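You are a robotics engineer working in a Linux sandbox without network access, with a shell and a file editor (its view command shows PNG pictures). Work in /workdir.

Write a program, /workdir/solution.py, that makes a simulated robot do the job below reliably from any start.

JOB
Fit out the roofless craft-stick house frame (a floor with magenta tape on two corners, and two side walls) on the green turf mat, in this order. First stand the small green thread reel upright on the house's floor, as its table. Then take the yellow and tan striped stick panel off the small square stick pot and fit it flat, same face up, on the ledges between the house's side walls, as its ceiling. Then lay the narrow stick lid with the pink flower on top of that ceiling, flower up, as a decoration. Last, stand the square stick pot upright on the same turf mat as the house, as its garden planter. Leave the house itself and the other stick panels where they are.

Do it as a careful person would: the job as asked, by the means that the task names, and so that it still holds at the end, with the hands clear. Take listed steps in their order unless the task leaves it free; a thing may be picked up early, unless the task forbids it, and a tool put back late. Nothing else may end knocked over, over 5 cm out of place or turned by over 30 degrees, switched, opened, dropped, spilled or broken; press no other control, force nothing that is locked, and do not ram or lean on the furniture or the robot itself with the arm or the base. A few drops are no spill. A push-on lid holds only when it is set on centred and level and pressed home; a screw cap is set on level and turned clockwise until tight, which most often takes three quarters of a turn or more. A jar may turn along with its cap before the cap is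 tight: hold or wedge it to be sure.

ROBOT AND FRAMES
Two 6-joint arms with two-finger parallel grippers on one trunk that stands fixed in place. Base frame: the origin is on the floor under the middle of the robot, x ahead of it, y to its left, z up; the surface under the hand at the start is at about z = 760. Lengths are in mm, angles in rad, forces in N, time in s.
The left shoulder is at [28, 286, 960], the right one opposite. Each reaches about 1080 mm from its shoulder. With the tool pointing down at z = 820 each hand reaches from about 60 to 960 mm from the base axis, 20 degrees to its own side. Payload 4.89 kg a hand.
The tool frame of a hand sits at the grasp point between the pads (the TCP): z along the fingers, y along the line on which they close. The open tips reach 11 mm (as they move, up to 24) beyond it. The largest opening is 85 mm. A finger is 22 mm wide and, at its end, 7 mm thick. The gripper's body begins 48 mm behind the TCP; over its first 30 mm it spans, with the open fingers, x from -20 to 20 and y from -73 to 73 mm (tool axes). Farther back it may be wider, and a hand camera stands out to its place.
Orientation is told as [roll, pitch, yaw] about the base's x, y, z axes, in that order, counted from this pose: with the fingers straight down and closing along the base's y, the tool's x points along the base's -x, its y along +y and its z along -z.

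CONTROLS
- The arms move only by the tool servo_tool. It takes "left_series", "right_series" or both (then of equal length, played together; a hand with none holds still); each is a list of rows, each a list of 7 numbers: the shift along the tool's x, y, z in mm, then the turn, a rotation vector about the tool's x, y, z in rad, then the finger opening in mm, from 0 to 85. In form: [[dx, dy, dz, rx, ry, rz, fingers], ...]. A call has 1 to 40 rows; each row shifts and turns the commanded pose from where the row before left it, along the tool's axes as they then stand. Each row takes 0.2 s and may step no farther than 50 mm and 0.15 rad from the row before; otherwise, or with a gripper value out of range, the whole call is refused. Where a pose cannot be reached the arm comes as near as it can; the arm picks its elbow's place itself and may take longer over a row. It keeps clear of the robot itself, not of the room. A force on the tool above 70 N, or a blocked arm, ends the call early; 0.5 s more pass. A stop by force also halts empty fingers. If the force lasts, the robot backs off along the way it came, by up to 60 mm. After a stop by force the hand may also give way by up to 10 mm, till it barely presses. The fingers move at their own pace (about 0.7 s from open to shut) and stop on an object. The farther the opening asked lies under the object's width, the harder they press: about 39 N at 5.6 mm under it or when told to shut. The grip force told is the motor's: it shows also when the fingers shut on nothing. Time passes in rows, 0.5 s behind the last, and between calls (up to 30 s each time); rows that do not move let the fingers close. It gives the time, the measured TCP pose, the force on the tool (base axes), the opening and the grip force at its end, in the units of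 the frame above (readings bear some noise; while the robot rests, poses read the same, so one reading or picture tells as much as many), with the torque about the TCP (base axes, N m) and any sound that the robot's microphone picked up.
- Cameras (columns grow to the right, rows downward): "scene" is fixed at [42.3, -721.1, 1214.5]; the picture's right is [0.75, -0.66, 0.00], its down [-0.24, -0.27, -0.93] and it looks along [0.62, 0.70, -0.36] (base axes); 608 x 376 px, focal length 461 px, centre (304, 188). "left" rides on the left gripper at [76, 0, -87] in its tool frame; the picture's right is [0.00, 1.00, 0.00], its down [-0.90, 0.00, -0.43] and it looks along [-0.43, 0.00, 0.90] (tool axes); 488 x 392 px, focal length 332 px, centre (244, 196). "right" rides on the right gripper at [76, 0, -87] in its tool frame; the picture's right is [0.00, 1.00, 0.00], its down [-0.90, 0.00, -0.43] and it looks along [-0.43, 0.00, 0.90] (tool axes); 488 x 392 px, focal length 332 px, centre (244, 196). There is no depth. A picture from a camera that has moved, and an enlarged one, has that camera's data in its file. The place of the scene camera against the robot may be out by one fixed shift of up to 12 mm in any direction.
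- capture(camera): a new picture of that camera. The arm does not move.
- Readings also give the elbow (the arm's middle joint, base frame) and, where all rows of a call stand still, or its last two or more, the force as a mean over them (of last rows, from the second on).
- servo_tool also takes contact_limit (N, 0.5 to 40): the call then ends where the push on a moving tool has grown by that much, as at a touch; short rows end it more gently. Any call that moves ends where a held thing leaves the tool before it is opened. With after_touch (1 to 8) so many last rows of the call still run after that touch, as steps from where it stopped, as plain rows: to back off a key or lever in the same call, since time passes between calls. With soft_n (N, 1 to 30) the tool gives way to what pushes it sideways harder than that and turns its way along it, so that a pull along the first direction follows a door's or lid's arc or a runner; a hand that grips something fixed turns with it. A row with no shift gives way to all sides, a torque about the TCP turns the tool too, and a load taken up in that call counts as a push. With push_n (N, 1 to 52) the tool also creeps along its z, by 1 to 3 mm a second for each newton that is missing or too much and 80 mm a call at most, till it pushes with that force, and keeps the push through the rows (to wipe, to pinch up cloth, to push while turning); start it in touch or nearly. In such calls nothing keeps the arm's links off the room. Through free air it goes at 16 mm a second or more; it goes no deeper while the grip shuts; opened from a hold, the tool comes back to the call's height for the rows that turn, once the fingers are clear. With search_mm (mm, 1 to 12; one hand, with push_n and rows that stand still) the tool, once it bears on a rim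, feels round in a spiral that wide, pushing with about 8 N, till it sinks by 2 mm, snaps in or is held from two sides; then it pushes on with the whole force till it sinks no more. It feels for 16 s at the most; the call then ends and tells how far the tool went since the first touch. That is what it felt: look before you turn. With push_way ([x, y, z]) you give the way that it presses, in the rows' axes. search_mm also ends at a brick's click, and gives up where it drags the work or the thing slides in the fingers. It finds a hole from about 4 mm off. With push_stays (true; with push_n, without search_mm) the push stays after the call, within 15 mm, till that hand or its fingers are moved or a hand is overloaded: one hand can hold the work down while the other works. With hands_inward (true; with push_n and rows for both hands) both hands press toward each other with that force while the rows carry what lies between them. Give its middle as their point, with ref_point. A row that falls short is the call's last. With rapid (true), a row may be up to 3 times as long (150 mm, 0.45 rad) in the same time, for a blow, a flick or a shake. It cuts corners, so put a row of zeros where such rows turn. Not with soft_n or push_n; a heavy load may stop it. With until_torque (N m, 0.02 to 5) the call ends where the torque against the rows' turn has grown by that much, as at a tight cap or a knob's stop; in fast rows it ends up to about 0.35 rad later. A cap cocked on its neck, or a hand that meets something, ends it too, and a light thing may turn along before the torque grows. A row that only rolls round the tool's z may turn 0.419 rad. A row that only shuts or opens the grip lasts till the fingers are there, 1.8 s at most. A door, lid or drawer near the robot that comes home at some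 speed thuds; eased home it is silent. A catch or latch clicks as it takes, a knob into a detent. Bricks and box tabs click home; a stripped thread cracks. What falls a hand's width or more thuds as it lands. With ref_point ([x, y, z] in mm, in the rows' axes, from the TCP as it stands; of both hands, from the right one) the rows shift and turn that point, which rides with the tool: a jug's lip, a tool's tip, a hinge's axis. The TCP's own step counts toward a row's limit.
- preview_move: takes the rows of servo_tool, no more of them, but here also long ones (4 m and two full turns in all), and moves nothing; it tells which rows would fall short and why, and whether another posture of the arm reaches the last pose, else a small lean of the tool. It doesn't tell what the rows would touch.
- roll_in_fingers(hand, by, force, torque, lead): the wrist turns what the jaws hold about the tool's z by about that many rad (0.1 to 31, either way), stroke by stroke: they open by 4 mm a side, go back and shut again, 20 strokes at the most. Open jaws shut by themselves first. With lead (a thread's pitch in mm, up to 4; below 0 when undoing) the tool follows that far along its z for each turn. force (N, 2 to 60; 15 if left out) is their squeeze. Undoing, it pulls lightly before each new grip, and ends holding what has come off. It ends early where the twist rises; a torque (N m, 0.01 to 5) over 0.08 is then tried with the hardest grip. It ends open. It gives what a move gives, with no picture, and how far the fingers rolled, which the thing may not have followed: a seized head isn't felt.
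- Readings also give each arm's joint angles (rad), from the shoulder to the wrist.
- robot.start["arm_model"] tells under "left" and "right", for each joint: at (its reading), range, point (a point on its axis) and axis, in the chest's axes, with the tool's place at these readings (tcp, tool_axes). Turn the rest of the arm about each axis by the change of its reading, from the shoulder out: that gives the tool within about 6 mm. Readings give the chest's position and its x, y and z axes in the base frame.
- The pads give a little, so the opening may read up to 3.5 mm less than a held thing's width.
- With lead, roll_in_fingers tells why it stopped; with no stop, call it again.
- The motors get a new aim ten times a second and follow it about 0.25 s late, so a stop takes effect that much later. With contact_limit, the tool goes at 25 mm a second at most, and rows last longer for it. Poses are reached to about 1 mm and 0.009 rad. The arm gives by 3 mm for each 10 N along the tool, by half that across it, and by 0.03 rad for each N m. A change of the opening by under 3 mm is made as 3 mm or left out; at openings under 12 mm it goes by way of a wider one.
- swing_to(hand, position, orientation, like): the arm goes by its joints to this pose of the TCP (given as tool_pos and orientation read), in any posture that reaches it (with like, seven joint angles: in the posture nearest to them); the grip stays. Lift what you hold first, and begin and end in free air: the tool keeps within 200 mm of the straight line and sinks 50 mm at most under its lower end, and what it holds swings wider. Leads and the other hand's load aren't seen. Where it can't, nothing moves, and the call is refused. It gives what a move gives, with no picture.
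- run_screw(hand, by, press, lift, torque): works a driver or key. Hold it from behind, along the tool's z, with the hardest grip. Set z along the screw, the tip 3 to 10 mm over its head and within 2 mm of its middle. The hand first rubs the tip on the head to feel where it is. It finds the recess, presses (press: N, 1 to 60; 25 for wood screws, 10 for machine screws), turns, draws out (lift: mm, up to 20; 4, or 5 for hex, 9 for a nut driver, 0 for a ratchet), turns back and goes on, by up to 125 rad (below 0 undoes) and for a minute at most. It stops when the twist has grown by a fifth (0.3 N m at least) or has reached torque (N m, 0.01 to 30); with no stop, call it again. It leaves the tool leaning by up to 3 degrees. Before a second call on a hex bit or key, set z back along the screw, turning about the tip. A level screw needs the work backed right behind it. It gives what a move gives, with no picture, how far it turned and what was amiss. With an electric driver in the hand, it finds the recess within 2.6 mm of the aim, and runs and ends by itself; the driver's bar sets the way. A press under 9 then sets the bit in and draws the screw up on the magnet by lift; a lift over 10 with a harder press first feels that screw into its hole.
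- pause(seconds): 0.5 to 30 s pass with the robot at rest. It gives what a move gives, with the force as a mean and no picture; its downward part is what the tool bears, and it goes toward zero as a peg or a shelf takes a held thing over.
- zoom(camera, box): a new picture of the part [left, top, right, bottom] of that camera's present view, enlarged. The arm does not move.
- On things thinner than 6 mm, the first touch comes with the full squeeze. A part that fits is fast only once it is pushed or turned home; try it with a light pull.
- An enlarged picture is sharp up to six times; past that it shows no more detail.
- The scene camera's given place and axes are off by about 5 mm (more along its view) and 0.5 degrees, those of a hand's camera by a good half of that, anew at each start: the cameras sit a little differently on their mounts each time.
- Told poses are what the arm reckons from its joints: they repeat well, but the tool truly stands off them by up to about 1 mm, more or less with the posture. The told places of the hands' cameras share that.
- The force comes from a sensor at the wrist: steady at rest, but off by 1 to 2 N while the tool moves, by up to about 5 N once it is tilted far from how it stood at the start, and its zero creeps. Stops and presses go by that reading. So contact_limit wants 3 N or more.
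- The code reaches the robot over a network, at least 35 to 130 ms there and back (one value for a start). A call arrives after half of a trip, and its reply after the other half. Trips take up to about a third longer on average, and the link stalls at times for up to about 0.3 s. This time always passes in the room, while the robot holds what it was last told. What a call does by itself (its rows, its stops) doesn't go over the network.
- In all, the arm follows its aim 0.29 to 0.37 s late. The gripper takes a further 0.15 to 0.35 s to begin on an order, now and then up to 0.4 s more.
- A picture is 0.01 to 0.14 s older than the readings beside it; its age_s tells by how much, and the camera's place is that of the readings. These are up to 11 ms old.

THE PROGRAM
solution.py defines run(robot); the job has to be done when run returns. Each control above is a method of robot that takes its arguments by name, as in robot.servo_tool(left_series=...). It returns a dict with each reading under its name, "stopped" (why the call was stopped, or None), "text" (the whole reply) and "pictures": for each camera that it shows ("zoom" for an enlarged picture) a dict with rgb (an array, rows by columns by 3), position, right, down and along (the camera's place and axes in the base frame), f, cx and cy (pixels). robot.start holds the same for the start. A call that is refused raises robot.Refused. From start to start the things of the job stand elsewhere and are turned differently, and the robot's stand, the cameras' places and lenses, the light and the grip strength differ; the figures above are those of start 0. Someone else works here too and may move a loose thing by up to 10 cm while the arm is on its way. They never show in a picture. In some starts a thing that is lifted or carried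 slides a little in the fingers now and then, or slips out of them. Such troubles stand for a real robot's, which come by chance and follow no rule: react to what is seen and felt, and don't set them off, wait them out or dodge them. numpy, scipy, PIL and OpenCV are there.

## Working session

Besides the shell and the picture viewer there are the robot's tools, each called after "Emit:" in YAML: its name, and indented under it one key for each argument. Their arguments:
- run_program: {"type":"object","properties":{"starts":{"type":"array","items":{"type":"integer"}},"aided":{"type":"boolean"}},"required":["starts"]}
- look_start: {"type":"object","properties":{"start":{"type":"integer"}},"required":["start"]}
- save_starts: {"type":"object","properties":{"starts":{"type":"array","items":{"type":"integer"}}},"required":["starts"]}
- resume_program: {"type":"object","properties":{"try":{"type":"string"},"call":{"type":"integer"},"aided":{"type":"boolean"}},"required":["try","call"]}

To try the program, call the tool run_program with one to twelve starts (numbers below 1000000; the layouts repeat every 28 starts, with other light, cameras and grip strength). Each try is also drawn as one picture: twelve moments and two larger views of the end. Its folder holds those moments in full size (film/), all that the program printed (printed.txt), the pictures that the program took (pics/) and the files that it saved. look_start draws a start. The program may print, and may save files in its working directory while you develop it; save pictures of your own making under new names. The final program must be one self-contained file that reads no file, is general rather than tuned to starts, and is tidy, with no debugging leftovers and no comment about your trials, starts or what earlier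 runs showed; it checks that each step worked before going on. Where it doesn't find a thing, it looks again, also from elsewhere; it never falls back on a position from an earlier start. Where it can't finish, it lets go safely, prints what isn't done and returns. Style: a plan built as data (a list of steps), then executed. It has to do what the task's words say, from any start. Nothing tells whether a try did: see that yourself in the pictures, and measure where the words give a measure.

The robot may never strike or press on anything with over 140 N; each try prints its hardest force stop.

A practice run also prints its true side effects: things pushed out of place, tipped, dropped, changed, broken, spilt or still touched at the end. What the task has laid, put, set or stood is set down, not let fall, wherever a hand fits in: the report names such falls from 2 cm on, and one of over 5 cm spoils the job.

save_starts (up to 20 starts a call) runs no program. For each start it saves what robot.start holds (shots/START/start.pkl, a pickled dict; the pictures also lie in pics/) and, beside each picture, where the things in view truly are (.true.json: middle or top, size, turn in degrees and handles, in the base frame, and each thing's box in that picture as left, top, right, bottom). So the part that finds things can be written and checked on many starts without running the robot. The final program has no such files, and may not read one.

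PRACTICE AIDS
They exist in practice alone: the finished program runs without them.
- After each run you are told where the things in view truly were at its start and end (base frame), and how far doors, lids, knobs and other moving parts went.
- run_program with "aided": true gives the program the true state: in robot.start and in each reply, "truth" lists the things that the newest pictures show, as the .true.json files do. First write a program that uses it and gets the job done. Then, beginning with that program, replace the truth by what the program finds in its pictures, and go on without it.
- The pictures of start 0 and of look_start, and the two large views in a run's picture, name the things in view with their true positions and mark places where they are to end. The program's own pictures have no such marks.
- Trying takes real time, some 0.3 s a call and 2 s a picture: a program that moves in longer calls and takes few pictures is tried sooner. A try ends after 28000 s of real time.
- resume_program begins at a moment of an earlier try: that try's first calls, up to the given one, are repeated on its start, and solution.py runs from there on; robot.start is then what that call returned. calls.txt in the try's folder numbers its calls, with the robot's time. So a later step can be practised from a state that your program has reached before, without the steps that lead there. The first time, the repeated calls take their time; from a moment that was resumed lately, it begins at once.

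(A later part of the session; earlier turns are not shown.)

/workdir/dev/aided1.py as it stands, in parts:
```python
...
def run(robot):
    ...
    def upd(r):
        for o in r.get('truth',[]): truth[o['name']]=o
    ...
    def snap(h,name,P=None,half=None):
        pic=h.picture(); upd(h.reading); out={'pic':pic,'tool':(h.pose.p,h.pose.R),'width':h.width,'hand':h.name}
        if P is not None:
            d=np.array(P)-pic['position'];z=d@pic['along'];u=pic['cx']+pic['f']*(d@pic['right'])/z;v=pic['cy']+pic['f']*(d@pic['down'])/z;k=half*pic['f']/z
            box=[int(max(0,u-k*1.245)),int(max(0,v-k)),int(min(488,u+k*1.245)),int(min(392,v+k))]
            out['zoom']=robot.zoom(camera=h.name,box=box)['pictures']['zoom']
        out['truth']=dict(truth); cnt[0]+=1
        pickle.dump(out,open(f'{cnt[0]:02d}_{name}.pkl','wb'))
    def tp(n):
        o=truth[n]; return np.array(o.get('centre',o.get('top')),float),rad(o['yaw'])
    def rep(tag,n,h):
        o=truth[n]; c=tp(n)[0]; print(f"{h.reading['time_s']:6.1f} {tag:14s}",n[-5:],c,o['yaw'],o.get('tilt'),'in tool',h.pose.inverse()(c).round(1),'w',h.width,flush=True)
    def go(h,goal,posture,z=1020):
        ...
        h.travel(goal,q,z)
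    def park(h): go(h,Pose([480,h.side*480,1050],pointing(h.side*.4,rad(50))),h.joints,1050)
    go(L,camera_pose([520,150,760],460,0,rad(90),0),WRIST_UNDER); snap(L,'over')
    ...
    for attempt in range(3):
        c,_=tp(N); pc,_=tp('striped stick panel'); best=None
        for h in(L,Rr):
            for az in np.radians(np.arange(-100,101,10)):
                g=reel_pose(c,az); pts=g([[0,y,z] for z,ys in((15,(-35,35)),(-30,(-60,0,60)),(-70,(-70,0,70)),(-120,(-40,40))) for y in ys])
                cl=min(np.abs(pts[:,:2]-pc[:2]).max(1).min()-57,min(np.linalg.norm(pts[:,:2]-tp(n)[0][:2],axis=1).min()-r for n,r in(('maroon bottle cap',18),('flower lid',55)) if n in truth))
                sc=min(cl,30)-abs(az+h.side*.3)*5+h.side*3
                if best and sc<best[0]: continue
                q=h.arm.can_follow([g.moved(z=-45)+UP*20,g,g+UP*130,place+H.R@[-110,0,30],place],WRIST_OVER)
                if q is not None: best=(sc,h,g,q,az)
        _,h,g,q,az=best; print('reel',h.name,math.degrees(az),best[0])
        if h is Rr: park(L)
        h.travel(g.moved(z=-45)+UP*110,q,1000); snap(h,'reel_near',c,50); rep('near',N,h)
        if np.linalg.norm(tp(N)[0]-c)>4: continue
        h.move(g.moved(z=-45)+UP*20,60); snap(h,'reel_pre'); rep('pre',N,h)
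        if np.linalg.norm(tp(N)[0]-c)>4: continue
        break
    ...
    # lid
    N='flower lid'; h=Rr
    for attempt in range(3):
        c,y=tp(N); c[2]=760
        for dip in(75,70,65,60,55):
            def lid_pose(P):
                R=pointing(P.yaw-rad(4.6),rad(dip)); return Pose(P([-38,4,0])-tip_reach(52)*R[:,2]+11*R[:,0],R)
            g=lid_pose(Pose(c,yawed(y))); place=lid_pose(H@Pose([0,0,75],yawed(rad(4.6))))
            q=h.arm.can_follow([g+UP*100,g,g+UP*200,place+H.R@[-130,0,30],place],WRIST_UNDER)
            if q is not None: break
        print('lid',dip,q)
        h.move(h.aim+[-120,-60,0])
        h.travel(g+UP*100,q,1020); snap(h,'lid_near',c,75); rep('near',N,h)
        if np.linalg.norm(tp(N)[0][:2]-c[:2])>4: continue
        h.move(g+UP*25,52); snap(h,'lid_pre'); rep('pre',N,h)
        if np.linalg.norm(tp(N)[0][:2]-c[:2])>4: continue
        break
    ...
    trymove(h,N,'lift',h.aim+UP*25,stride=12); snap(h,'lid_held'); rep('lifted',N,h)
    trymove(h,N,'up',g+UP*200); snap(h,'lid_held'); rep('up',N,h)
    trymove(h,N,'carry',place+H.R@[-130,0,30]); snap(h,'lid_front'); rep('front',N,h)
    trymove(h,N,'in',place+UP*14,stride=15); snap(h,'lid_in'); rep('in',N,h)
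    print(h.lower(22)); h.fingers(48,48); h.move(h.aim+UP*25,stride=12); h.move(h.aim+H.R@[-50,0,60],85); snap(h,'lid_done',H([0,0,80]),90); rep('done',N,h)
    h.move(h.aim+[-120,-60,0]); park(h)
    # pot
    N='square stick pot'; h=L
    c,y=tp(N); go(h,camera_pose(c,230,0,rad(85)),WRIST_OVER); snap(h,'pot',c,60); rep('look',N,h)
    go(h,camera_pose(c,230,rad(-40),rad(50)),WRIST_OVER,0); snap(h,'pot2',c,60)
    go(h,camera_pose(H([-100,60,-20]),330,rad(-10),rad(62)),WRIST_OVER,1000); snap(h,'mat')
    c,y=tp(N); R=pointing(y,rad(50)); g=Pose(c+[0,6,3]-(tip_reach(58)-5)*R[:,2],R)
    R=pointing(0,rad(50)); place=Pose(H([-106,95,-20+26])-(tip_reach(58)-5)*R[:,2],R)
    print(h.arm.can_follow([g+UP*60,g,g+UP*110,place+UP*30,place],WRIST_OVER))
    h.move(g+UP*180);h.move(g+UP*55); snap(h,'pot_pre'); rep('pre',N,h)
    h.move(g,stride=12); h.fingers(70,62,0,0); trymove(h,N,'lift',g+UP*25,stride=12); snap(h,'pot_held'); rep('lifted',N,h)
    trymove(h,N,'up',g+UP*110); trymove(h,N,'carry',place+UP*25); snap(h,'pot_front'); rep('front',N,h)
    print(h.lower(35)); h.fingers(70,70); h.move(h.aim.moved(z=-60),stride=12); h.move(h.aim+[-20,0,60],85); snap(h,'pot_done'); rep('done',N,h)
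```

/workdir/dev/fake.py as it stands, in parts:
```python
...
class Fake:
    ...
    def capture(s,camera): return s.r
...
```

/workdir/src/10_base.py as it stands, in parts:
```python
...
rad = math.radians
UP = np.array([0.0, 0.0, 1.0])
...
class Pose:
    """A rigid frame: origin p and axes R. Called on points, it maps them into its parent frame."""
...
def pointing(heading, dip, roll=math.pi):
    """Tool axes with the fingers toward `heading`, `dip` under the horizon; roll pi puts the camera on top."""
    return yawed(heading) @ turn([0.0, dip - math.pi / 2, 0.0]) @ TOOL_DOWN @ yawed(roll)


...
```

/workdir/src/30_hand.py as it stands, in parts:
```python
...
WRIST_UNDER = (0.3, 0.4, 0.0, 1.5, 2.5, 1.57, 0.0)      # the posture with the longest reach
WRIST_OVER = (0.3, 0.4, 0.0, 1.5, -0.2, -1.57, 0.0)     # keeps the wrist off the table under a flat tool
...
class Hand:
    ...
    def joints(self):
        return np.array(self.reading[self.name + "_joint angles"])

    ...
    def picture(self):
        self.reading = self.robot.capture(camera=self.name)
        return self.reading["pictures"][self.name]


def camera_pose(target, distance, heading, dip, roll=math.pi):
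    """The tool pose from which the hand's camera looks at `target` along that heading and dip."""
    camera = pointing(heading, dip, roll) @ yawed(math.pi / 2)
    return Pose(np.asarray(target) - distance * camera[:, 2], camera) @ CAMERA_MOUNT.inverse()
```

```bash
cd /workdir; python3 - <<'E'
s=open('dev/aided1.py').read()
s=s.replace("pointing(h.side*.4,rad(50))),h.joints","pointing(0,rad(45),0 if h.joints[5]>0 else math.pi)),h.joints")
s=s.replace("place+H.R@[-130,0,30],place],WRIST_UNDER)","place+H.R@[-130,0,30],place,place+UP*30],WRIST_UNDER)")
i=s.index("    # pot"); a,b=s[:i],s[i:]
b=b.replace("camera_pose(c,230,0,rad(85)),WRIST_OVER","camera_pose(c,230,0,rad(85),0),WRIST_UNDER").replace("rad(-40),rad(50)),WRIST_OVER","rad(-40),rad(50),0),WRIST_UNDER").replace("rad(-10),rad(62)),WRIST_OVER","rad(-10),rad(62),0),WRIST_UNDER")
b=b.replace("pointing(y,rad(50))","pointing(y,rad(70),0)").replace("pointing(0,rad(50))","pointing(0,rad(70),0)").replace("place],WRIST_OVER","place],WRIST_UNDER").replace("g=Pose(c+[0,6,3]","g=Pose(c+[0,0,3]")
open('dev/aided1.py','w').write(a+b)
E
cat src/10_base.py src/30_hand.py dev/aided1.py > solution.py; time python3 dev/fake.py $(seq 0 27) | cut -c1-60,150-330
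```

```text
0 ok ['other posture [ 480. -480. 1050.]', '   swing right [99999999999 27.54796054', 'observer 50 72 [0.1444265  0.48240211 0.', '   swing right [-0.79 -0.2   0.    1.99 ', 'lid 75 [-0.08014694 -0.13026052  0.     ', 'other posture [ 480. -
1 ok ['other posture [ 480. -480. 1050.]', '   swing right [2.37266462599716', 'observer 50 72 [0.20552849 0.62959408 0.', '   swing right [-0.79 -0.19  0.    1.99 ', 'lid 75 [-0.2875084  -0.14402693  0.     ', 'other posture [ 480. -480. 10
2 ok ['other posture [ 480. -480. 1050.]', '   swing right [2.754670748005665', 'observer 50 72 [0.19182818 0.73860901 0.', '   swing right [-0.79 -0.2   0.    1.99 ', 'lid 65 [ 0.01006306  0.64110848  0.     ', 'other posture [ 480. -480. 1
3 (['312:'], 'AssertionError()') ['other posture [ 480. -4808 1.87 ', 'reel right 80.0 20.164193462113616', '   swing right [-0.79 -0.19  0.    2.01 ']
4 ok ['other posture [ 480. -480. 1050.]', '   swing right [5', 'observer 50 72 [0.29445109 0.58327463 0.', '   swing right [-0.79 -0.19  0.    1.99 ', 'lid 75 [0.04666254 0.13069198 0.        ', 'other posture [ 480. -480. 1050.]', '   swin
5 ok ['other posture [ 480. -480. 1050.]', '   swing right [2.754670748005665', 'observer 50 72 [0.19175973 0.7394946  0.', '   swing right [-0.79 -0.2   0.    1.99 ', 'lid 65 [-0.3513893   0.18001064  0.     ', 'other posture [ 480. -480. 1
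6 ok ['other posture [ 480. -480. 1050.]', '   swing right [1.00934149601134', 'observer 50 72 [0.22146463 0.52980154 0.', '   swing right [-0.79 -0.19  0.    1.99 ', 'lid 75 [ 0.72747405  0.3911199   0.     ', 'other posture [ 480. -480. 10
7 ok ['other posture [ 480. -480. 1050.]', '   swing right [5', 'observer 50 72 [0.20540988 0.63008049 0.', '   swing right [-0.79 -0.19  0.    1.99 ', 'lid 75 [0.02117369 0.235108   0.        ', 'other posture [ 480. -480. 1050.]', '   swin
8 ok ['other posture [ 480. -480. 1050.]', '   swing right [2.754670748005665', 'observer 50 72 [0.22120689 0.52939716 0.', '   swing right [-0.79 -0.19  0.    1.99 ', 'lid 75 [-0.27154597  0.01064739  0.     ', 'other posture [ 480. -480. 1
9 ok ['other posture [ 480. -480. 1050.]', '   swing right [1.00934149601134', 'observer 50 72 [0.20569976 0.62998011 0.', '   swing right [-0.79 -0.19  0.    1.99 ', 'lid 75 [-0.08875631  0.35467453  0.     ', 'other posture [ 480. -480. 10
10 ok ['other posture [ 480. -480. 1050.]', '   swing right 32.754670748005665', 'observer 50 72 [0.19178906 0.73974084 0.', '   swing right [-0.79 -0.19  0.    1.99 ', 'lid 65 [ 0.42198025  0.59560606  0.     ', 'other posture [ 480. -480. 
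11 ok ['other posture [ 480. -480. 1050.]', '   swing right 32.754670748005665', 'observer 50 72 [0.19173823 0.73869365 0.', '   swing right [-0.79 -0.19  0.    1.99 ', 'lid 65 [-0.05597711  0.72335018  0.     ', 'other posture [ 480. -480. 
12 ok ['other posture [ 480. -480. 1050.]', '   swing right 1.043619910154268', '   swing right [-0.79 -0.19  0.    2.01 ', 'observer 50 72 [0.12435203 0.69283688 0.', '   swing right [-0.79 -0.19  0.    1.99 ', 'lid 70 [-0.2850795   0.12204
13 ok ['other posture [ 480. -480. 1050.]', '   swing right 32.754670748005665', 'observer 50 72 [0.20584112 0.63049081 0.', '   swing right [-0.79 -0.19  0.    1.99 ', 'lid 75 [-0.37922463 -0.08445179  0.     ', 'other posture [ 480. -480. 
14 ok ['other posture [ 480. -480. 1050.]', '   swing right 32.754670748005665', 'observer 50 72 [0.20526749 0.6302487  0.', '   swing right [-0.79 -0.19  0.    1.99 ', 'lid 75 [-0.05077116  0.09319548  0.     ', 'other posture [ 480. -480. 
15 ok ['other posture [ 480. -480. 1050.]', '   swing right 32.387922586052994', 'observer 50 72 [0.22127422 0.52953746 0.', '   swing right [-0.79 -0.19  0.    1.99 ', 'lid 75 [ 0.28973773  0.08069304  0.     ', 'other posture [ 480. -480. 
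16 ok ['other posture [ 480. -480. 1050.]', '   swing right 32.754670748005665', 'observer 50 72 [0.20544707 0.62979308 0.', '   swing right [-0.79 -0.19  0.    1.99 ', 'lid 75 [-0.32985005  0.26336516  0.     ', 'other posture [ 480. -480. 
17 ok ['other posture [ 480. -480. 1050.]', '   swing right 32.754670748005665', 'observer 50 72 [0.2568637  0.79516629 0.', '   swing right [-0.79 -0.19  0.    1.99 ', 'lid 60 [ 0.18295442  0.31463782  0.     ', 'other posture [ 480. -480. 
18 ok ['other posture [ 480. -480. 1050.]', '   swing right 32.754670748005665', 'observer 50 72 [0.13360501 0.58380621 0.', '   swing right [-0.79 -0.19  0.    1.99 ', 'lid 75 [ 0.22838201  0.35373908  0.     ', 'other posture [ 480. -480. 
19 ok ['other posture [ 480. -480. 1050.]', '   swing right 30.202584688655538', 'observer 50 72 [0.20564824 0.63011313 0.', '   swing right [-0.79 -0.19  0.    1.99 ', 'lid 75 [ 0.19640437  0.16155565  0.     ', 'other posture [ 480. -480. 
20 ok ['other posture [ 480. -480. 1050.]', '   swing right 32.754670748005665', 'observer 50 72 [0.20578359 0.63028302 0.', '   swing right [-0.79 -0.19  0.    1.99 ', 'lid 75 [-0.23845796  0.35024428  0.     ', 'other posture [ 480. -480. 
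21 ok ['other posture [ 480. -480. 1050.]', '   swing right .007835130015565', 'observer 50 72 [0.20590641 0.63036    0.', '   swing right [-0.79 -0.19  0.    1.99 ', 'lid 75 [ 0.68687107  0.37002688  0.     ', 'other posture [ 480. -480. 10
22 ok ['other posture [ 480. -480. 1050.]', '   swing right 32.754670748005665', 'observer 50 72 [0.2058555  0.63008797 0.', '   swing right [-0.79 -0.19  0.    1.99 ', 'lid 75 [0.14479573 0.17918178 0.        ', 'other posture [ 480. -480. 
23 (['312:'], 'AssertionError()') ['other posture [ 480. -4818 1.87 ', 'reel right -40.0 8.377924267002339', '   swing right [-0.79 -0.19  0.    2.01 ']
24 (['312:'], 'AssertionError()') ['other posture [ 480. -4818 1.87 ', 'reel left -80.0 18.941116746971424', '   swing left [ 0.57  0.8   0.    0.97 -']
25 ok ['other posture [ 480. -480. 1050.]', '   swing right 32.754670748005665', 'observer 50 72 [0.29484421 0.58320472 0.', '   swing right [-0.79 -0.19  0.    1.99 ', 'lid 75 [0.47457465 0.07043129 0.        ', 'other posture [ 480. -480. 
26 ok ['other posture [ 480. -480. 1050.]', '   swing right 32.754670748005665', 'observer 50 72 [0.20555029 0.62971269 0.', '   swing right [-0.79 -0.2   0.    1.99 ', 'lid 75 [-0.02829374  0.17760284  0.     ', 'other posture [ 480. -480. 
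27 ok ['other posture [ 480. -480. 1050.]', '   swing right 9999999999996 31.8820061', 'observer 50 72 [0.20557002 0.62948799 0.', '   swing right [-0.79 -0.19  0.    1.99 ', 'lid 75 [-0.31532998  0.33750108  0.     ', 'other posture [ 480. 
real	0m20.883s
user	0m20.214s
sys	0m0.503s
```

```bash
cd /workdir; cat > dev/quiet.py <<'E'

_run0=run
def run(robot):
    import sys,traceback
    old=sys.stdout; sys.stdout=open('log.txt','w')
    try: _run0(robot)
    except Exception as e:
        traceback.print_exc(file=sys.stdout); print('EXC',repr(e)[:150],file=old)
    finally: sys.stdout.close(); sys.stdout=old
E
cat src/10_base.py src/30_hand.py dev/aided1.py dev/quiet.py > solution.py
```

```text
(no output)
```

Emit:
run_program:
  starts: [0,1,2,4,5,6,7,8]
  aided: true

```text
start 0: the program ran to its end; ended at 2 s after 2 calls; force stops 0; side effects: none; picture: runs/008_start0/film.png
truly, at the start (base frame, mm): green thread reel middle [475.0, -159.0, 770.0], turned 108.0 degrees; house frame floor top [845.0, -12.0, 857.0], turned -86.0 degrees; striped stick panel middle [552.0, 130.0, 807.0], turned -90.0 degrees; house frame ledges top [845.0, -12.0, 928.0], turned -86.0 degrees; flower lid middle [361.0, -237.0, 773.0], turned 131.0 degrees; top of the striped panel top [552.0, 130.0, 809.0], turned -90.0 degrees; square stick pot middle [551.0, 130.0, 783.0], turned -90.0 degrees; green turf mat middle [828.0, -37.0, 833.0], turned -90.0 degrees; roof panel middle [922.0, -241.0, 895.0], turned -109.0 degrees; white tape liner middle [735.0, -343.0, 832.0], its own corners [[741.0, -319.0, 831.0], [699.0, -392.0, 829.0], [718.0, -377.0, 831.0], [777.0, -305.0, 837.0]], 100% lying open; white tape liner middle [787.0, -268.0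, 838.0], its own corners [[787.0, -234.0, 837.0], [770.0, -296.0, 836.0], [792.0, -279.0, 838.0], [793.0, -232.0, 838.0]], 100% lying open; white tape liner middle [771.0, -309.0, 834.0], its own corners [[741.0, -272.0, 834.0], [791.0, -351.0, 830.0], [801.0, -346.0, 833.0], [764.0, -284.0, 839.0]], 100% lying open; craft stick middle [805.0, -252.0, 840.0], turned -168.0 degrees; craft stick middle [802.0, -241.0, 838.0], turned -81.0 degrees; craft stick middle [795.0, -291.0, 831.0], turned -40.0 degrees; craft stick middle [818.0, -263.0, 838.0], turned -137.0 degrees
truly, at the end (base frame, mm): green thread reel middle [475.0, -159.0, 770.0], turned 108.0 degrees; house frame floor top [845.0, -12.0, 857.0], turned -86.0 degrees; striped stick panel middle [552.0, 130.0, 807.0], turned -90.0 degrees; house frame ledges top [845.0, -12.0, 928.0], turned -86.0 degrees; flower lid middle [361.0, -237.0, 773.0], turned 131.0 degrees; top of the striped panel top [552.0, 130.0, 809.0], turned -90.0 degrees; square stick pot middle [551.0, 130.0, 783.0], turned -90.0 degrees; green turf mat middle [828.0, -37.0, 833.0], turned -90.0 degrees; roof panel middle [922.0, -241.0, 895.0], turned -109.0 degrees; white tape liner middle [735.0, -343.0, 832.0], its own corners [[741.0, -319.0, 831.0], [699.0, -392.0, 829.0], [718.0, -377.0, 831.0], [777.0, -305.0, 837.0]], 100% lying open; white tape liner middle [787.0, -268.0, 838.0], its own corners [[787.0, -234.0, 837.0], [770.0, -296.0, 836.0], [792.0, -279.0, 838.0], [793.0, -232.0, 838.0]], 100% lying open; white tape liner middle [771.0, -309.0, 834.0], its own corners [[741.0, -272.0, 834.0], [791.0, -351.0, 830.0], [801.0, -346.0, 833.0], [764.0, -284.0, 839.0]], 100% lying open; craft stick middle [805.0, -252.0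, 840.0], turned -168.0 degrees; craft stick middle [802.0, -241.0, 838.0], turned -81.0 degrees; craft stick middle [795.0, -291.0, 831.0], turned -40.0 degrees; craft stick middle [818.0, -263.0, 838.0], turned -137.0 degrees
EXC KeyError('left_orientation')

start 1: the program ran to its end; ended at 4 s after 3 calls; force stops 0; side effects: none; picture: runs/008_start1/film.png
truly, at the start (base frame, mm): green thread reel middle [594.0, 3.0, 770.0], turned -73.0 degrees; house frame floor top [895.0, 38.0, 857.0], turned -86.0 degrees; striped stick panel middle [602.0, 180.0, 807.0], turned -90.0 degrees; house frame ledges top [895.0, 38.0, 928.0], turned -86.0 degrees; flower lid middle [481.0, -343.0, 773.0], turned 27.0 degrees; top of the striped panel top [602.0, 180.0, 809.0], turned -90.0 degrees; square stick pot middle [601.0, 180.0, 783.0], turned -90.0 degrees; green turf mat middle [878.0, 13.0, 833.0], turned -90.0 degrees; roof panel middle [972.0, -191.0, 895.0], turned -109.0 degrees; braided stick pot middle [854.0, 393.0, 887.0], turned -90.0 degrees; pen stand with a star middle [759.0, 342.0, 802.0], turned -114.0 degrees; pink-lined stick pot middle [915.0, 373.0, 883.0], turned -90.0 degrees; olive lattice basket middle [890.0, 345.0, 857.0], turned -122.0 degrees; maroon bottle cap middle [600.0, -80.0, 766.0], turned -90.0 degrees; pink tin middle [842.0, 540.0, 830.0], turned -90.0 degrees; small brown stand middle [894.0, 337.0, 797.0], turned -122.0 degrees
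truly, at the end (base frame, mm): green thread reel middle [594.0, 3.0, 770.0], turned -73.0 degrees; house frame floor top [895.0, 38.0, 857.0], turned -86.0 degrees; striped stick panel middle [602.0, 180.0, 807.0], turned -90.0 degrees; house frame ledges top [895.0, 38.0, 928.0], turned -86.0 degrees; flower lid middle [481.0, -343.0, 773.0], turned 27.0 degrees; top of the striped panel top [602.0, 180.0, 809.0], turned -90.0 degrees; square stick pot middle [601.0, 180.0, 783.0], turned -90.0 degrees; green turf mat middle [878.0, 13.0, 833.0], turned -90.0 degrees; roof panel middle [972.0, -191.0, 895.0], turned -109.0 degrees; maroon bottle cap middle [600.0, -80.0, 766.0], turned -90.0 degrees; white tape liner middle [785.0, -293.0, 832.0], its own corners [[791.0, -269.0, 831.0], [749.0, -342.0, 829.0], [768.0, -327.0, 831.0], [827.0, -255.0, 837.0]], 100% lying open; white tape liner middle [821.0, -259.0, 834.0], its own corners [[791.0, -222.0, 834.0], [841.0, -301.0, 830.0], [851.0, -296.0, 833.0], [815.0, -234.0, 839.0]], 100% lying open; white tape liner middle [837.0, -218.0, 838.0], its own corners [[837.0, -184.0, 837.0], [820.0, -246.0, 836.0], [842.0, -229.0, 838.0], [843.0, -182.0, 838.0]], 100% lying open; craft stick middle [852.0, -191.0, 838.0], turned -81.0 degrees; craft stick middle [855.0, -202.0, 840.0], turned -168.0 degrees; craft stick middle [845.0, -241.0, 831.0], turned -40.0 degrees
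EXC KeyError('left_orientation')

start 2: the program ran to its end; ended at 3 s after 3 calls; force stops 0; side effects: none; picture: runs/008_start2/film.png
truly, at the start (base frame, mm): green thread reel middle [534.0, 214.0, 770.0], turned -7.0 degrees; house frame floor top [945.0, 38.0, 857.0], turned -86.0 degrees; striped stick panel middle [652.0, 180.0, 807.0], turned -90.0 degrees; house frame ledges top [945.0, 38.0, 928.0], turned -86.0 degrees; flower lid middle [629.0, -315.0, 773.0], turned -160.0 degrees; top of the striped panel top [652.0, 180.0, 809.0], turned -90.0 degrees; square stick pot middle [651.0, 180.0, 783.0], turned -90.0 degrees; green turf mat middle [928.0, 13.0, 833.0], turned -90.0 degrees; roof panel middle [1022.0, -191.0, 895.0], turned -109.0 degrees; maroon bottle cap middle [650.0, -80.0, 766.0], turned -90.0 degrees; pen stand with a star middle [809.0, 342.0, 802.0], turned -114.0 degrees; braided stick pot middle [904.0, 393.0, 887.0], turned -90.0 degrees; white tape liner middle [835.0, -293.0, 832.0], its own corners [[841.0, -269.0, 831.0], [799.0, -342.0, 829.0], [818.0, -327.0, 831.0], [877.0, -255.0, 837.0]], 100% lying open
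truly, at the end (base frame, mm): green thread reel middle [534.0, 214.0, 770.0], turned -7.0 degrees; house frame floor top [945.0, 38.0, 857.0], turned -86.0 degrees; striped stick panel middle [652.0, 180.0, 807.0], turned -90.0 degrees; house frame ledges top [945.0, 38.0, 928.0], turned -86.0 degrees; flower lid middle [629.0, -315.0, 773.0], turned -160.0 degrees; top of the striped panel top [652.0, 180.0, 809.0], turned -90.0 degrees; square stick pot middle [651.0, 180.0, 783.0], turned -90.0 degrees; green turf mat middle [928.0, 13.0, 833.0], turned -90.0 degrees; roof panel middle [1022.0, -191.0, 895.0], turned -109.0 degrees; maroon bottle cap middle [650.0, -80.0, 766.0], turned -90.0 degrees; white tape liner middle [835.0, -293.0, 832.0], its own corners [[841.0, -269.0, 831.0], [799.0, -342.0, 829.0], [818.0, -327.0, 831.0], [877.0, -255.0, 837.0]], 100% lying open
EXC KeyError('left_orientation')

start 4: the program ran to its end; ended at 3 s after 3 calls; force stops 0; side effects: none; picture: runs/008_start4/film.png
truly, at the start (base frame, mm): green thread reel middle [446.0, 259.0, 770.0], turned 94.0 degrees; house frame floor top [845.0, 88.0, 857.0], turned -85.0 degrees; striped stick panel middle [552.0, 230.0, 807.0], turned -90.0 degrees; house frame ledges top [845.0, 88.0, 928.0], turned -85.0 degrees; flower lid middle [427.0, -227.0, 773.0], turned 162.0 degrees; top of the striped panel top [552.0, 230.0, 809.0], turned -90.0 degrees; square stick pot middle [551.0, 230.0, 783.0], turned -90.0 degrees; green turf mat middle [828.0, 63.0, 833.0], turned -90.0 degrees; roof panel middle [922.0, -141.0, 895.0], turned -109.0 degrees; pen stand with a star middle [709.0, 392.0, 802.0], turned -114.0 degrees; braided stick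 pot middle [803.0, 443.0, 887.0], turned -90.0 degrees; olive lattice basket middle [840.0, 395.0, 857.0], turned -122.0 degrees; skewer panel middle [847.0, 207.0, 840.0], turned -83.0 degrees; pink-lined stick pot middle [864.0, 423.0, 883.0], turned -90.0 degrees; maroon bottle cap middle [550.0, -30.0, 766.0], turned -90.0 degrees; wood chip middle [710.0, 30.0, 838.0], turned -115.0 degrees
truly, at the end (base frame, mm): green thread reel middle [446.0, 259.0, 770.0], turned 94.0 degrees; house frame floor top [845.0, 88.0, 857.0], turned -85.0 degrees; striped stick panel middle [552.0, 230.0, 807.0], turned -90.0 degrees; house frame ledges top [845.0, 88.0, 928.0], turned -85.0 degrees; flower lid middle [427.0, -227.0, 773.0], turned 162.0 degrees; top of the striped panel top [552.0, 230.0, 809.0], turned -90.0 degrees; square stick pot middle [551.0, 230.0, 783.0], turned -90.0 degrees; green turf mat middle [828.0, 63.0, 833.0], turned -90.0 degrees; roof panel middle [922.0, -141.0, 895.0], turned -109.0 degrees; wood chip middle [710.0, 30.0, 838.0], turned -115.0 degrees; stick house frame middle [845.0, 88.0, 915.0], turned -85.0 degrees; maroon bottle cap middle [550.0, -30.0, 766.0], turned -90.0 degrees; skewer panel middle [847.0, 207.0, 840.0], turned -83.0 degrees; wide tape roll middle [835.0, -53.0, 865.0], turned -90.0 degrees; craft stick middle [810.0, -64.0, 841.0], turned -132.0 degrees; pen stand with a star middle [709.0, 392.0, 802.0], turned -114.0 degrees
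EXC KeyError('left_orientation')

start 5: the program ran to its end; ended at 2 s after 2 calls; force stops 0; side effects: none; picture: runs/008_start5/film.png
truly, at the start (base frame, mm): green thread reel middle [570.0, -88.0, 770.0], turned 56.0 degrees; house frame floor top [945.0, 38.0, 857.0], turned -86.0 degrees; striped stick panel middle [652.0, 180.0, 807.0], turned -90.0 degrees; house frame ledges top [945.0, 38.0, 928.0], turned -86.0 degrees; flower lid middle [552.0, -316.0, 773.0], turned 92.0 degrees; top of the striped panel top [652.0, 180.0, 809.0], turned -90.0 degrees; square stick pot middle [651.0, 180.0, 783.0], turned -90.0 degrees; green turf mat middle [928.0, 13.0, 833.0], turned -90.0 degrees; roof panel middle [1022.0, -191.0, 895.0], turned -109.0 degrees; maroon bottle cap middle [650.0, -80.0, 766.0], turned -90.0 degrees; white tape liner middle [835.0, -293.0, 832.0], its own corners [[841.0, -269.0, 831.0], [799.0, -342.0, 829.0], [818.0, -327.0, 831.0], [877.0, -255.0, 837.0]], 100% lying open
truly, at the end (base frame, mm): green thread reel middle [570.0, -88.0, 770.0], turned 56.0 degrees; house frame floor top [945.0, 38.0, 857.0], turned -86.0 degrees; striped stick panel middle [652.0, 180.0, 807.0], turned -90.0 degrees; house frame ledges top [945.0, 38.0, 928.0], turned -86.0 degrees; flower lid middle [552.0, -316.0, 773.0], turned 92.0 degrees; top of the striped panel top [652.0, 180.0, 809.0], turned -90.0 degrees; square stick pot middle [651.0, 180.0, 783.0], turned -90.0 degrees; green turf mat middle [928.0, 13.0, 833.0], turned -90.0 degrees; roof panel middle [1022.0, -191.0, 895.0], turned -109.0 degrees; maroon bottle cap middle [650.0, -80.0, 766.0], turned -90.0 degrees; white tape liner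 middle [835.0, -293.0, 832.0], its own corners [[841.0, -269.0, 831.0], [799.0, -342.0, 829.0], [818.0, -327.0, 831.0], [877.0, -255.0, 837.0]], 100% lying open
EXC KeyError('left_orientation')

start 6: the program ran to its end; ended at 3 s after 2 calls; force stops 0; side effects: none; picture: runs/008_start6/film.png
truly, at the start (base frame, mm): green thread reel middle [345.0, 65.0, 770.0], turned -166.0 degrees; house frame floor top [845.0, 38.0, 857.0], turned -86.0 degrees; striped stick panel middle [552.0, 180.0, 807.0], turned -90.0 degrees; house frame ledges top [845.0, 38.0, 928.0], turned -86.0 degrees; flower lid middle [463.0, -10.0, 773.0], turned -44.0 degrees; top of the striped panel top [552.0, 180.0, 809.0], turned -90.0 degrees; square stick pot middle [551.0, 180.0, 783.0], turned -90.0 degrees; green turf mat middle [828.0, 13.0, 833.0], turned -90.0 degrees; roof panel middle [922.0, -191.0, 895.0], turned -109.0 degrees; maroon bottle cap middle [550.0, -80.0, 766.0], turned -90.0 degrees; white tape liner middle [787.0, -218.0, 838.0], its own corners [[787.0, -184.0, 837.0], [770.0, -246.0, 836.0], [792.0, -229.0, 838.0], [793.0, -182.0, 838.0]], 100% lying open; craft stick middle [810.0, -114.0, 841.0], turned -132.0 degrees; wood chip middle [800.0, -60.0, 838.0], turned -15.0 degrees; white tape liner middle [735.0, -293.0, 832.0], its own corners [[741.0, -269.0, 831.0], [699.0, -342.0, 829.0], [718.0, -327.0, 831.0], [777.0, -255.0, 837.0]], 100% lying open; wide tape roll middle [835.0, -103.0, 865.0], turned -90.0 degrees; craft stick middle [802.0, -191.0, 838.0], turned -81.0 degrees
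truly, at the end (base frame, mm): green thread reel middle [345.0, 65.0, 770.0], turned -166.0 degrees; house frame floor top [845.0, 38.0, 857.0], turned -86.0 degrees; striped stick panel middle [552.0, 180.0, 807.0], turned -90.0 degrees; house frame ledges top [845.0, 38.0, 928.0], turned -86.0 degrees; flower lid middle [463.0, -10.0, 773.0], turned -44.0 degrees; top of the striped panel top [552.0, 180.0, 809.0], turned -90.0 degrees; square stick pot middle [551.0, 180.0, 783.0], turned -90.0 degrees; green turf mat middle [828.0, 13.0, 833.0], turned -90.0 degrees; roof panel middle [922.0, -191.0, 895.0], turned -109.0 degrees; wood chip middle [710.0, -20.0, 838.0], turned -115.0 degrees; maroon bottle cap middle [550.0, -80.0, 766.0], turned -90.0 degrees; white tape liner middle [787.0, -218.0, 838.0], its own corners [[787.0, -184.0, 837.0], [770.0, -246.0, 836.0], [792.0, -229.0, 838.0], [793.0, -182.0, 838.0]], 100% lying open; craft stick middle [810.0, -114.0, 841.0], turned -132.0 degrees; wood chip middle [800.0, -60.0, 838.0], turned -15.0 degrees; white tape liner middle [735.0, -293.0, 832.0], its own corners [[741.0, -269.0, 831.0], [699.0, -342.0, 829.0], [718.0, -327.0, 831.0], [777.0, -255.0, 837.0]], 100% lying open; wide tape roll middle [835.0, -103.0, 865.0], turned -90.0 degrees
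EXC KeyError('left_orientation')

start 7: the program ran to its end; ended at 2 s after 2 calls; force stops 0; side effects: none; picture: runs/008_start7/film.png
truly, at the start (base frame, mm): green thread reel middle [412.0, -101.0, 770.0], turned -96.0 degrees; house frame floor top [895.0, 38.0, 857.0], turned -86.0 degrees; striped stick panel middle [602.0, 180.0, 807.0], turned -90.0 degrees; house frame ledges top [895.0, 38.0, 928.0], turned -86.0 degrees; flower lid middle [615.0, -239.0, 773.0], turned 28.0 degrees; top of the striped panel top [602.0, 180.0, 809.0], turned -90.0 degrees; square stick pot middle [601.0, 180.0, 783.0], turned -90.0 degrees; green turf mat middle [878.0, 13.0, 833.0], turned -90.0 degrees; roof panel middle [972.0, -191.0, 895.0], turned -109.0 degrees; maroon bottle cap middle [600.0, -80.0, 766.0], turned -90.0 degrees; white tape liner middle [785.0, -293.0, 832.0], its own corners [[791.0, -269.0, 831.0], [749.0, -342.0, 829.0], [768.0, -327.0, 831.0], [827.0, -255.0, 837.0]], 100% lying open; white tape liner middle [821.0, -259.0, 834.0], its own corners [[791.0, -222.0, 834.0], [841.0, -301.0, 830.0], [851.0, -296.0, 833.0], [815.0, -234.0, 839.0]], 100% lying open; pen stand with a star middle [759.0, 342.0, 802.0], turned -114.0 degrees; white tape liner middle [837.0, -218.0, 838.0], its own corners [[837.0, -184.0, 837.0], [820.0, -246.0, 836.0], [842.0, -229.0, 838.0], [843.0, -182.0, 838.0]], 100% lying open; white tape liner middle [838.0, -294.0, 831.0], its own corners [[834.0, -286.0, 831.0], [816.0, -312.0, 831.0], [865.0, -292.0, 832.0], [866.0, -282.0, 830.0]], 100% lying open; craft stick middle [845.0, -241.0, 831.0], turned -40.0 degrees
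truly, at the end (base frame, mm): green thread reel middle [412.0, -101.0, 770.0], turned -96.0 degrees; house frame floor top [895.0, 38.0, 857.0], turned -86.0 degrees; striped stick panel middle [602.0, 180.0, 807.0], turned -90.0 degrees; house frame ledges top [895.0, 38.0, 928.0], turned -86.0 degrees; flower lid middle [615.0, -239.0, 773.0], turned 28.0 degrees; top of the striped panel top [602.0, 180.0, 809.0], turned -90.0 degrees; square stick pot middle [601.0, 180.0, 783.0], turned -90.0 degrees; green turf mat middle [878.0, 13.0, 833.0], turned -90.0 degrees; roof panel middle [972.0, -191.0, 895.0], turned -109.0 degrees; maroon bottle cap middle [600.0, -80.0, 766.0], turned -90.0 degrees; white tape liner middle [785.0, -293.0, 832.0], its own corners [[791.0, -269.0, 831.0], [749.0, -342.0, 829.0], [768.0, -327.0, 831.0], [827.0, -255.0, 837.0]], 100% lying open; stick house frame middle [895.0, 38.0, 915.0], turned -86.0 degrees; white tape liner middle [821.0, -259.0, 834.0], its own corners [[791.0, -222.0, 834.0], [841.0, -301.0, 830.0], [851.0, -296.0, 833.0], [815.0, -234.0, 839.0]], 100% lying open; pen stand with a star middle [759.0, 342.0, 802.0], turned -114.0 degrees; skewer panel middle [897.0, 157.0, 840.0], turned -83.0 degrees; white tape liner middle [837.0, -218.0, 838.0], its own corners [[837.0, -184.0, 837.0], [820.0, -246.0, 836.0], [842.0, -229.0, 838.0], [843.0, -182.0, 838.0]], 100% lying open
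EXC KeyError('left_orientation')

start 8: the program ran to its end; ended at 2 s after 2 calls; force stops 0; side effects: none; picture: runs/008_start8/film.png
truly, at the start (base frame, mm): green thread reel middle [453.0, 46.0, 770.0], turned -178.0 degrees; house frame floor top [845.0, 38.0, 857.0], turned -86.0 degrees; striped stick panel middle [552.0, 180.0, 807.0], turned -90.0 degrees; house frame ledges top [845.0, 38.0, 928.0], turned -86.0 degrees; flower lid middle [535.0, -340.0, 773.0], turned 37.0 degrees; top of the striped panel top [552.0, 180.0, 809.0], turned -90.0 degrees; square stick pot middle [551.0, 180.0, 783.0], turned -90.0 degrees; green turf mat middle [828.0, 13.0, 833.0], turned -90.0 degrees; roof panel middle [922.0, -191.0, 895.0], turned -109.0 degrees; wood chip middle [710.0, -20.0, 838.0], turned -115.0 degrees; maroon bottle cap middle [550.0, -80.0, 766.0], turned -90.0 degrees; white tape liner middle [735.0, -293.0, 832.0], its own corners [[741.0, -269.0, 831.0], [699.0, -342.0, 829.0], [718.0, -327.0, 831.0], [777.0, -255.0, 837.0]], 100% lying open; white tape liner middle [787.0, -218.0, 838.0], its own corners [[787.0, -184.0, 837.0], [770.0, -246.0, 836.0], [792.0, -229.0, 838.0], [793.0, -182.0, 838.0]], 100% lying open; white tape liner middle [771.0, -259.0, 834.0], its own corners [[741.0, -222.0, 834.0], [791.0, -301.0, 830.0], [801.0, -296.0, 833.0], [765.0, -234.0, 839.0]], 100% lying open; craft stick middle [802.0, -191.0, 838.0], turned -81.0 degrees; craft stick middle [810.0, -114.0, 841.0], turned -132.0 degrees
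truly, at the end (base frame, mm): green thread reel middle [453.0, 46.0, 770.0], turned -178.0 degrees; house frame floor top [845.0, 38.0, 857.0], turned -86.0 degrees; striped stick panel middle [552.0, 180.0, 807.0], turned -90.0 degrees; house frame ledges top [845.0, 38.0, 928.0], turned -86.0 degrees; flower lid middle [535.0, -340.0, 773.0], turned 37.0 degrees; top of the striped panel top [552.0, 180.0, 809.0], turned -90.0 degrees; square stick pot middle [551.0, 180.0, 783.0], turned -90.0 degrees; green turf mat middle [828.0, 13.0, 833.0], turned -90.0 degrees; roof panel middle [922.0, -191.0, 895.0], turned -109.0 degrees; maroon bottle cap middle [550.0, -80.0, 766.0], turned -90.0 degrees; white tape liner middle [735.0, -293.0, 832.0], its own corners [[741.0, -269.0, 831.0], [699.0, -342.0, 829.0], [718.0, -327.0, 831.0], [777.0, -255.0, 837.0]], 100% lying open; white tape liner middle [787.0, -218.0, 838.0], its own corners [[787.0, -184.0, 837.0], [770.0, -246.0, 836.0], [792.0, -229.0, 838.0], [793.0, -182.0, 838.0]], 100% lying open; white tape liner middle [771.0, -259.0, 834.0], its own corners [[741.0, -222.0, 834.0], [791.0, -301.0, 830.0], [801.0, -296.0, 833.0], [765.0, -234.0, 839.0]], 100% lying open; craft stick middle [802.0, -191.0, 838.0], turned -81.0 degrees; stick house frame middle [845.0, 38.0, 915.0], turned -86.0 degrees; craft stick middle [810.0, -114.0, 841.0], turned -132.0 degrees
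EXC KeyError('left_orientation')
```

```bash
cd /workdir; rm -rf runs/008*; python3 - <<'E'
s=open('src/30_hand.py').read()
s=s.replace('''        self.reading = self.robot.capture(camera=self.name)
        return self.reading["pictures"][self.name]''','''        self.shot = self.robot.capture(camera=self.name)
        return self.shot["pictures"][self.name]''')
open('src/30_hand.py','w').write(s)
s=open('dev/aided1.py').read()
s=s.replace("upd(h.reading); out","upd(h.shot); out")
s=s.replace("o=truth[n]; c=tp(n)[0];","upd(h.reading); o=truth[n]; c=tp(n)[0];")
open('dev/aided1.py','w').write(s)
E
cat src/10_base.py src/30_hand.py dev/aided1.py dev/quiet.py > solution.py
```

```text
(no output)
```

Emit:
run_program:
  starts: [0]
  aided: true

```text
start 0: the program ran to its end; ended at 115 s after 96 calls; force stops 0; side effects: box lid was dropped, not set down; flower lid was let fall 5 cm into its place; picture: runs/009_start0/film.png
truly, at the start (base frame, mm): green thread reel middle [475.0, -159.0, 770.0], turned 108.0 degrees; house frame floor top [845.0, -12.0, 857.0], turned -86.0 degrees; striped stick panel middle [552.0, 130.0, 807.0], turned -90.0 degrees; house frame ledges top [845.0, -12.0, 928.0], turned -86.0 degrees; flower lid middle [361.0, -237.0, 773.0], turned 131.0 degrees; top of the striped panel top [552.0, 130.0, 809.0], turned -90.0 degrees; square stick pot middle [551.0, 130.0, 783.0], turned -90.0 degrees; green turf mat middle [828.0, -37.0, 833.0], turned -90.0 degrees; roof panel middle [922.0, -241.0, 895.0], turned -109.0 degrees; white tape liner middle [735.0, -343.0, 832.0], its own corners [[741.0, -319.0, 831.0], [699.0, -392.0, 829.0], [718.0, -377.0, 831.0], [777.0, -305.0, 837.0]], 100% lying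 open; white tape liner middle [787.0, -268.0, 838.0], its own corners [[787.0, -234.0, 837.0], [770.0, -296.0, 836.0], [792.0, -279.0, 838.0], [793.0, -232.0, 838.0]], 100% lying open; white tape liner middle [771.0, -309.0, 834.0], its own corners [[741.0, -272.0, 834.0], [791.0, -351.0, 830.0], [801.0, -346.0, 833.0], [764.0, -284.0, 839.0]], 100% lying open; craft stick middle [805.0, -252.0, 840.0], turned -168.0 degrees; craft stick middle [802.0, -241.0, 838.0], turned -81.0 degrees; craft stick middle [795.0, -291.0, 831.0], turned -40.0 degrees; craft stick middle [818.0, -263.0, 838.0], turned -137.0 degrees
truly, at the end (base frame, mm): green thread reel middle [825.0, -13.0, 867.0], turned -155.0 degrees; house frame floor top [845.0, -12.0, 857.0], turned -86.0 degrees; striped stick panel middle [847.0, -11.0, 930.0], turned -85.0 degrees; house frame ledges top [845.0, -12.0, 928.0], turned -86.0 degrees; flower lid middle [376.0, -297.0, 773.0], turned 156.0 degrees; top of the striped panel top [847.0, -11.0, 932.0], turned -85.0 degrees; square stick pot middle [551.0, 130.0, 783.0], turned -90.0 degrees; green turf mat middle [828.0, -37.0, 833.0], turned -90.0 degrees; roof panel middle [922.0, -241.0, 895.0], turned -109.0 degrees; maroon bottle cap middle [550.0, -130.0, 766.0], turned -90.0 degrees; pink tin middle [792.0, 490.0, 830.0], turned -90.0 degrees; white tape liner middle [735.0, -343.0, 832.0], its own corners [[741.0, -319.0, 831.0], [699.0, -392.0, 829.0], [718.0, -377.0, 831.0], [777.0, -305.0, 837.0]], 100% lying open; braided stick pot middle [804.0, 343.0, 887.0], turned -90.0 degrees; turf offcut middle [739.0, 618.0, 763.0], turned -90.0 degrees; pen stand with a star middle [709.0, 292.0, 802.0], turned -114.0 degrees; white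 tape liner middle [771.0, -309.0, 835.0], its own corners [[741.0, -272.0, 834.0], [791.0, -351.0, 830.0], [801.0, -346.0, 833.0], [764.0, -285.0, 839.0]], 100% lying open
truly, parts that move: bead box lid turns from 0 (shut) to 150 (open) degrees: -0 at the start, -0 to -0 on the way, -0 at the end
EXC Trouble('the right hand did not get where it was sent (stopped in row 5 (right hand): the held thing left the tool; the commanded pose is now the meas
```

```bash
cd /workdir; R=$(ls -d runs/*|tail -1); cat $R/log.txt | cut -c1-200
```

```text
other posture [ 480. -480. 1050.]
reel left -59.99999999999999 27.547960544022068
  21.5 near            reel [ 475. -159.  770.] 108.0 0 in tool [-103.8   -0.2  112.3] w 85.2
  22.8 pre             reel [ 420. -165.  770.] 105.0 0 in tool [-32.5  50.   51.9] w 60.4
reel left -100.0 23.117823841367066
  27.7 near            reel [ 414. -165.  770.] 105.0 0 in tool [-102.     5.9  113.2] w 60.4
reel left -100.0 21.527132579144006
  31.3 near            reel [ 414. -165.  770.] 105.0 0 in tool [-1.035e+02  1.000e-01  1.123e+02] w 60.4
  32.7 pre             reel [ 414. -165.  770.] 105.0 0 in tool [-23.2  -0.4  71.7] w 60.4
  38.4 lifted          reel [ 417. -149.  789.] 101.0 0 in tool [-4.5 -0.2 19.1] w 31.6
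  39.8 up              reel [ 414. -166.  901.] 100.0 0 in tool [-3.8 -0.2 18.4] w 31.6
  43.5 front           reel [716. -21. 898.] -155.0 0 in tool [-4.  -0.3 19.3] w 31.6
  45.9 in              reel [826. -13. 875.] -155.0 0 in tool [-4.   0.2 19.2] w 31.6
True
  53.2 done            reel [825. -13. 867.] -155.0 0 in tool [-39.   -0.5 140.7] w 85.2
  56.3 look           panel [552. 130. 807.] -90.0 2 in tool [-36.3   0.6 147.6] w 85.2
  62.4 pre            panel [552. 130. 807.] -90.0 2 in tool [-0.6 -1.1 99.8] w 54.4
  68.2 lifted         panel [553. 130. 844.] -90.0 12 in tool [-0.  -0.9 65.7] w 2.0
observer 50 72 [0.1444265  0.48240211 0.         1.56407243 2.66333969 1.09438856
 2.56757401]
  71.2 front          panel [712. -22. 945.] -85.0 0 in tool [ 0.  -0.7 66.2] w 2.0
  81.0 hover          panel [847. -11. 945.] -85.0 0 in tool [-0.1 -1.4 66.9] w 2.0
True
  87.6 done           panel [847. -11. 930.] -85.0 0 in tool [ 1.000e-01 -1.700e+00  1.267e+02] w 13.9
lid 75 [-0.08014694 -0.13026052  0.          2.3837021   2.07946856  1.3742744
  0.83796366]
 101.3 near           r lid [ 361. -237.  773.] 131.0 0 in tool [  3.2   1.9 115.5] w 85.2
 103.1 pre            r lid [ 361. -237.  773.] 131.0 0 in tool [24.   1.6 43. ] w 52.4
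True
 110.4 lifted         r lid [ 363. -235.  798.] 133.0 0 in tool [29.7  4.4 21.6] w 38.1
TROUBLE up the right hand did not get where it was sent (stopped in row 5 (right hand): the held thing left the tool; the commanded pose is now the measured one) ['chest position: [0.1, -0.2, 960.0]',
 114.4 up             r lid [ 376. -297.  773.] 156.0 0 in tool [-70.3 -23.5 172.7] w 0.0
Traceback (most recent call last):
  File "solution.py", line 388, in run
    try: _run0(robot)
         ~~~~~^^^^^^^
  File "solution.py", line 366, in run
    trymove(h,N,'up',g+UP*200); snap(h,'lid_held'); rep('up',N,h)
    ~~~~~~~^^^^^^^^^^^^^^^^^^^
  File "solution.py", line 319, in trymove
    try: h.move(*a,**k)
         ~~~~~~^^^^^^^^
  File "solution.py", line 221, in move
    self._confirm(goal, self._play(poses, [self.opening] * len(poses)))
    ~~~~~~~~~~~~~^^^^^^^^^^^^^^^^^^^^^^^^^^^^^^^^^^^^^^^^^^^^^^^^^^^^^^
  File "solution.py", line 211, in _confirm
    raise Trouble(f"the {self.name} hand did not get where it was sent ({stopped or 'it fell short'})")
<run_path>.Trouble: the right hand did not get where it was sent (stopped in row 5 (right hand): the held thing left the tool; the commanded pose is now the measured one)
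```

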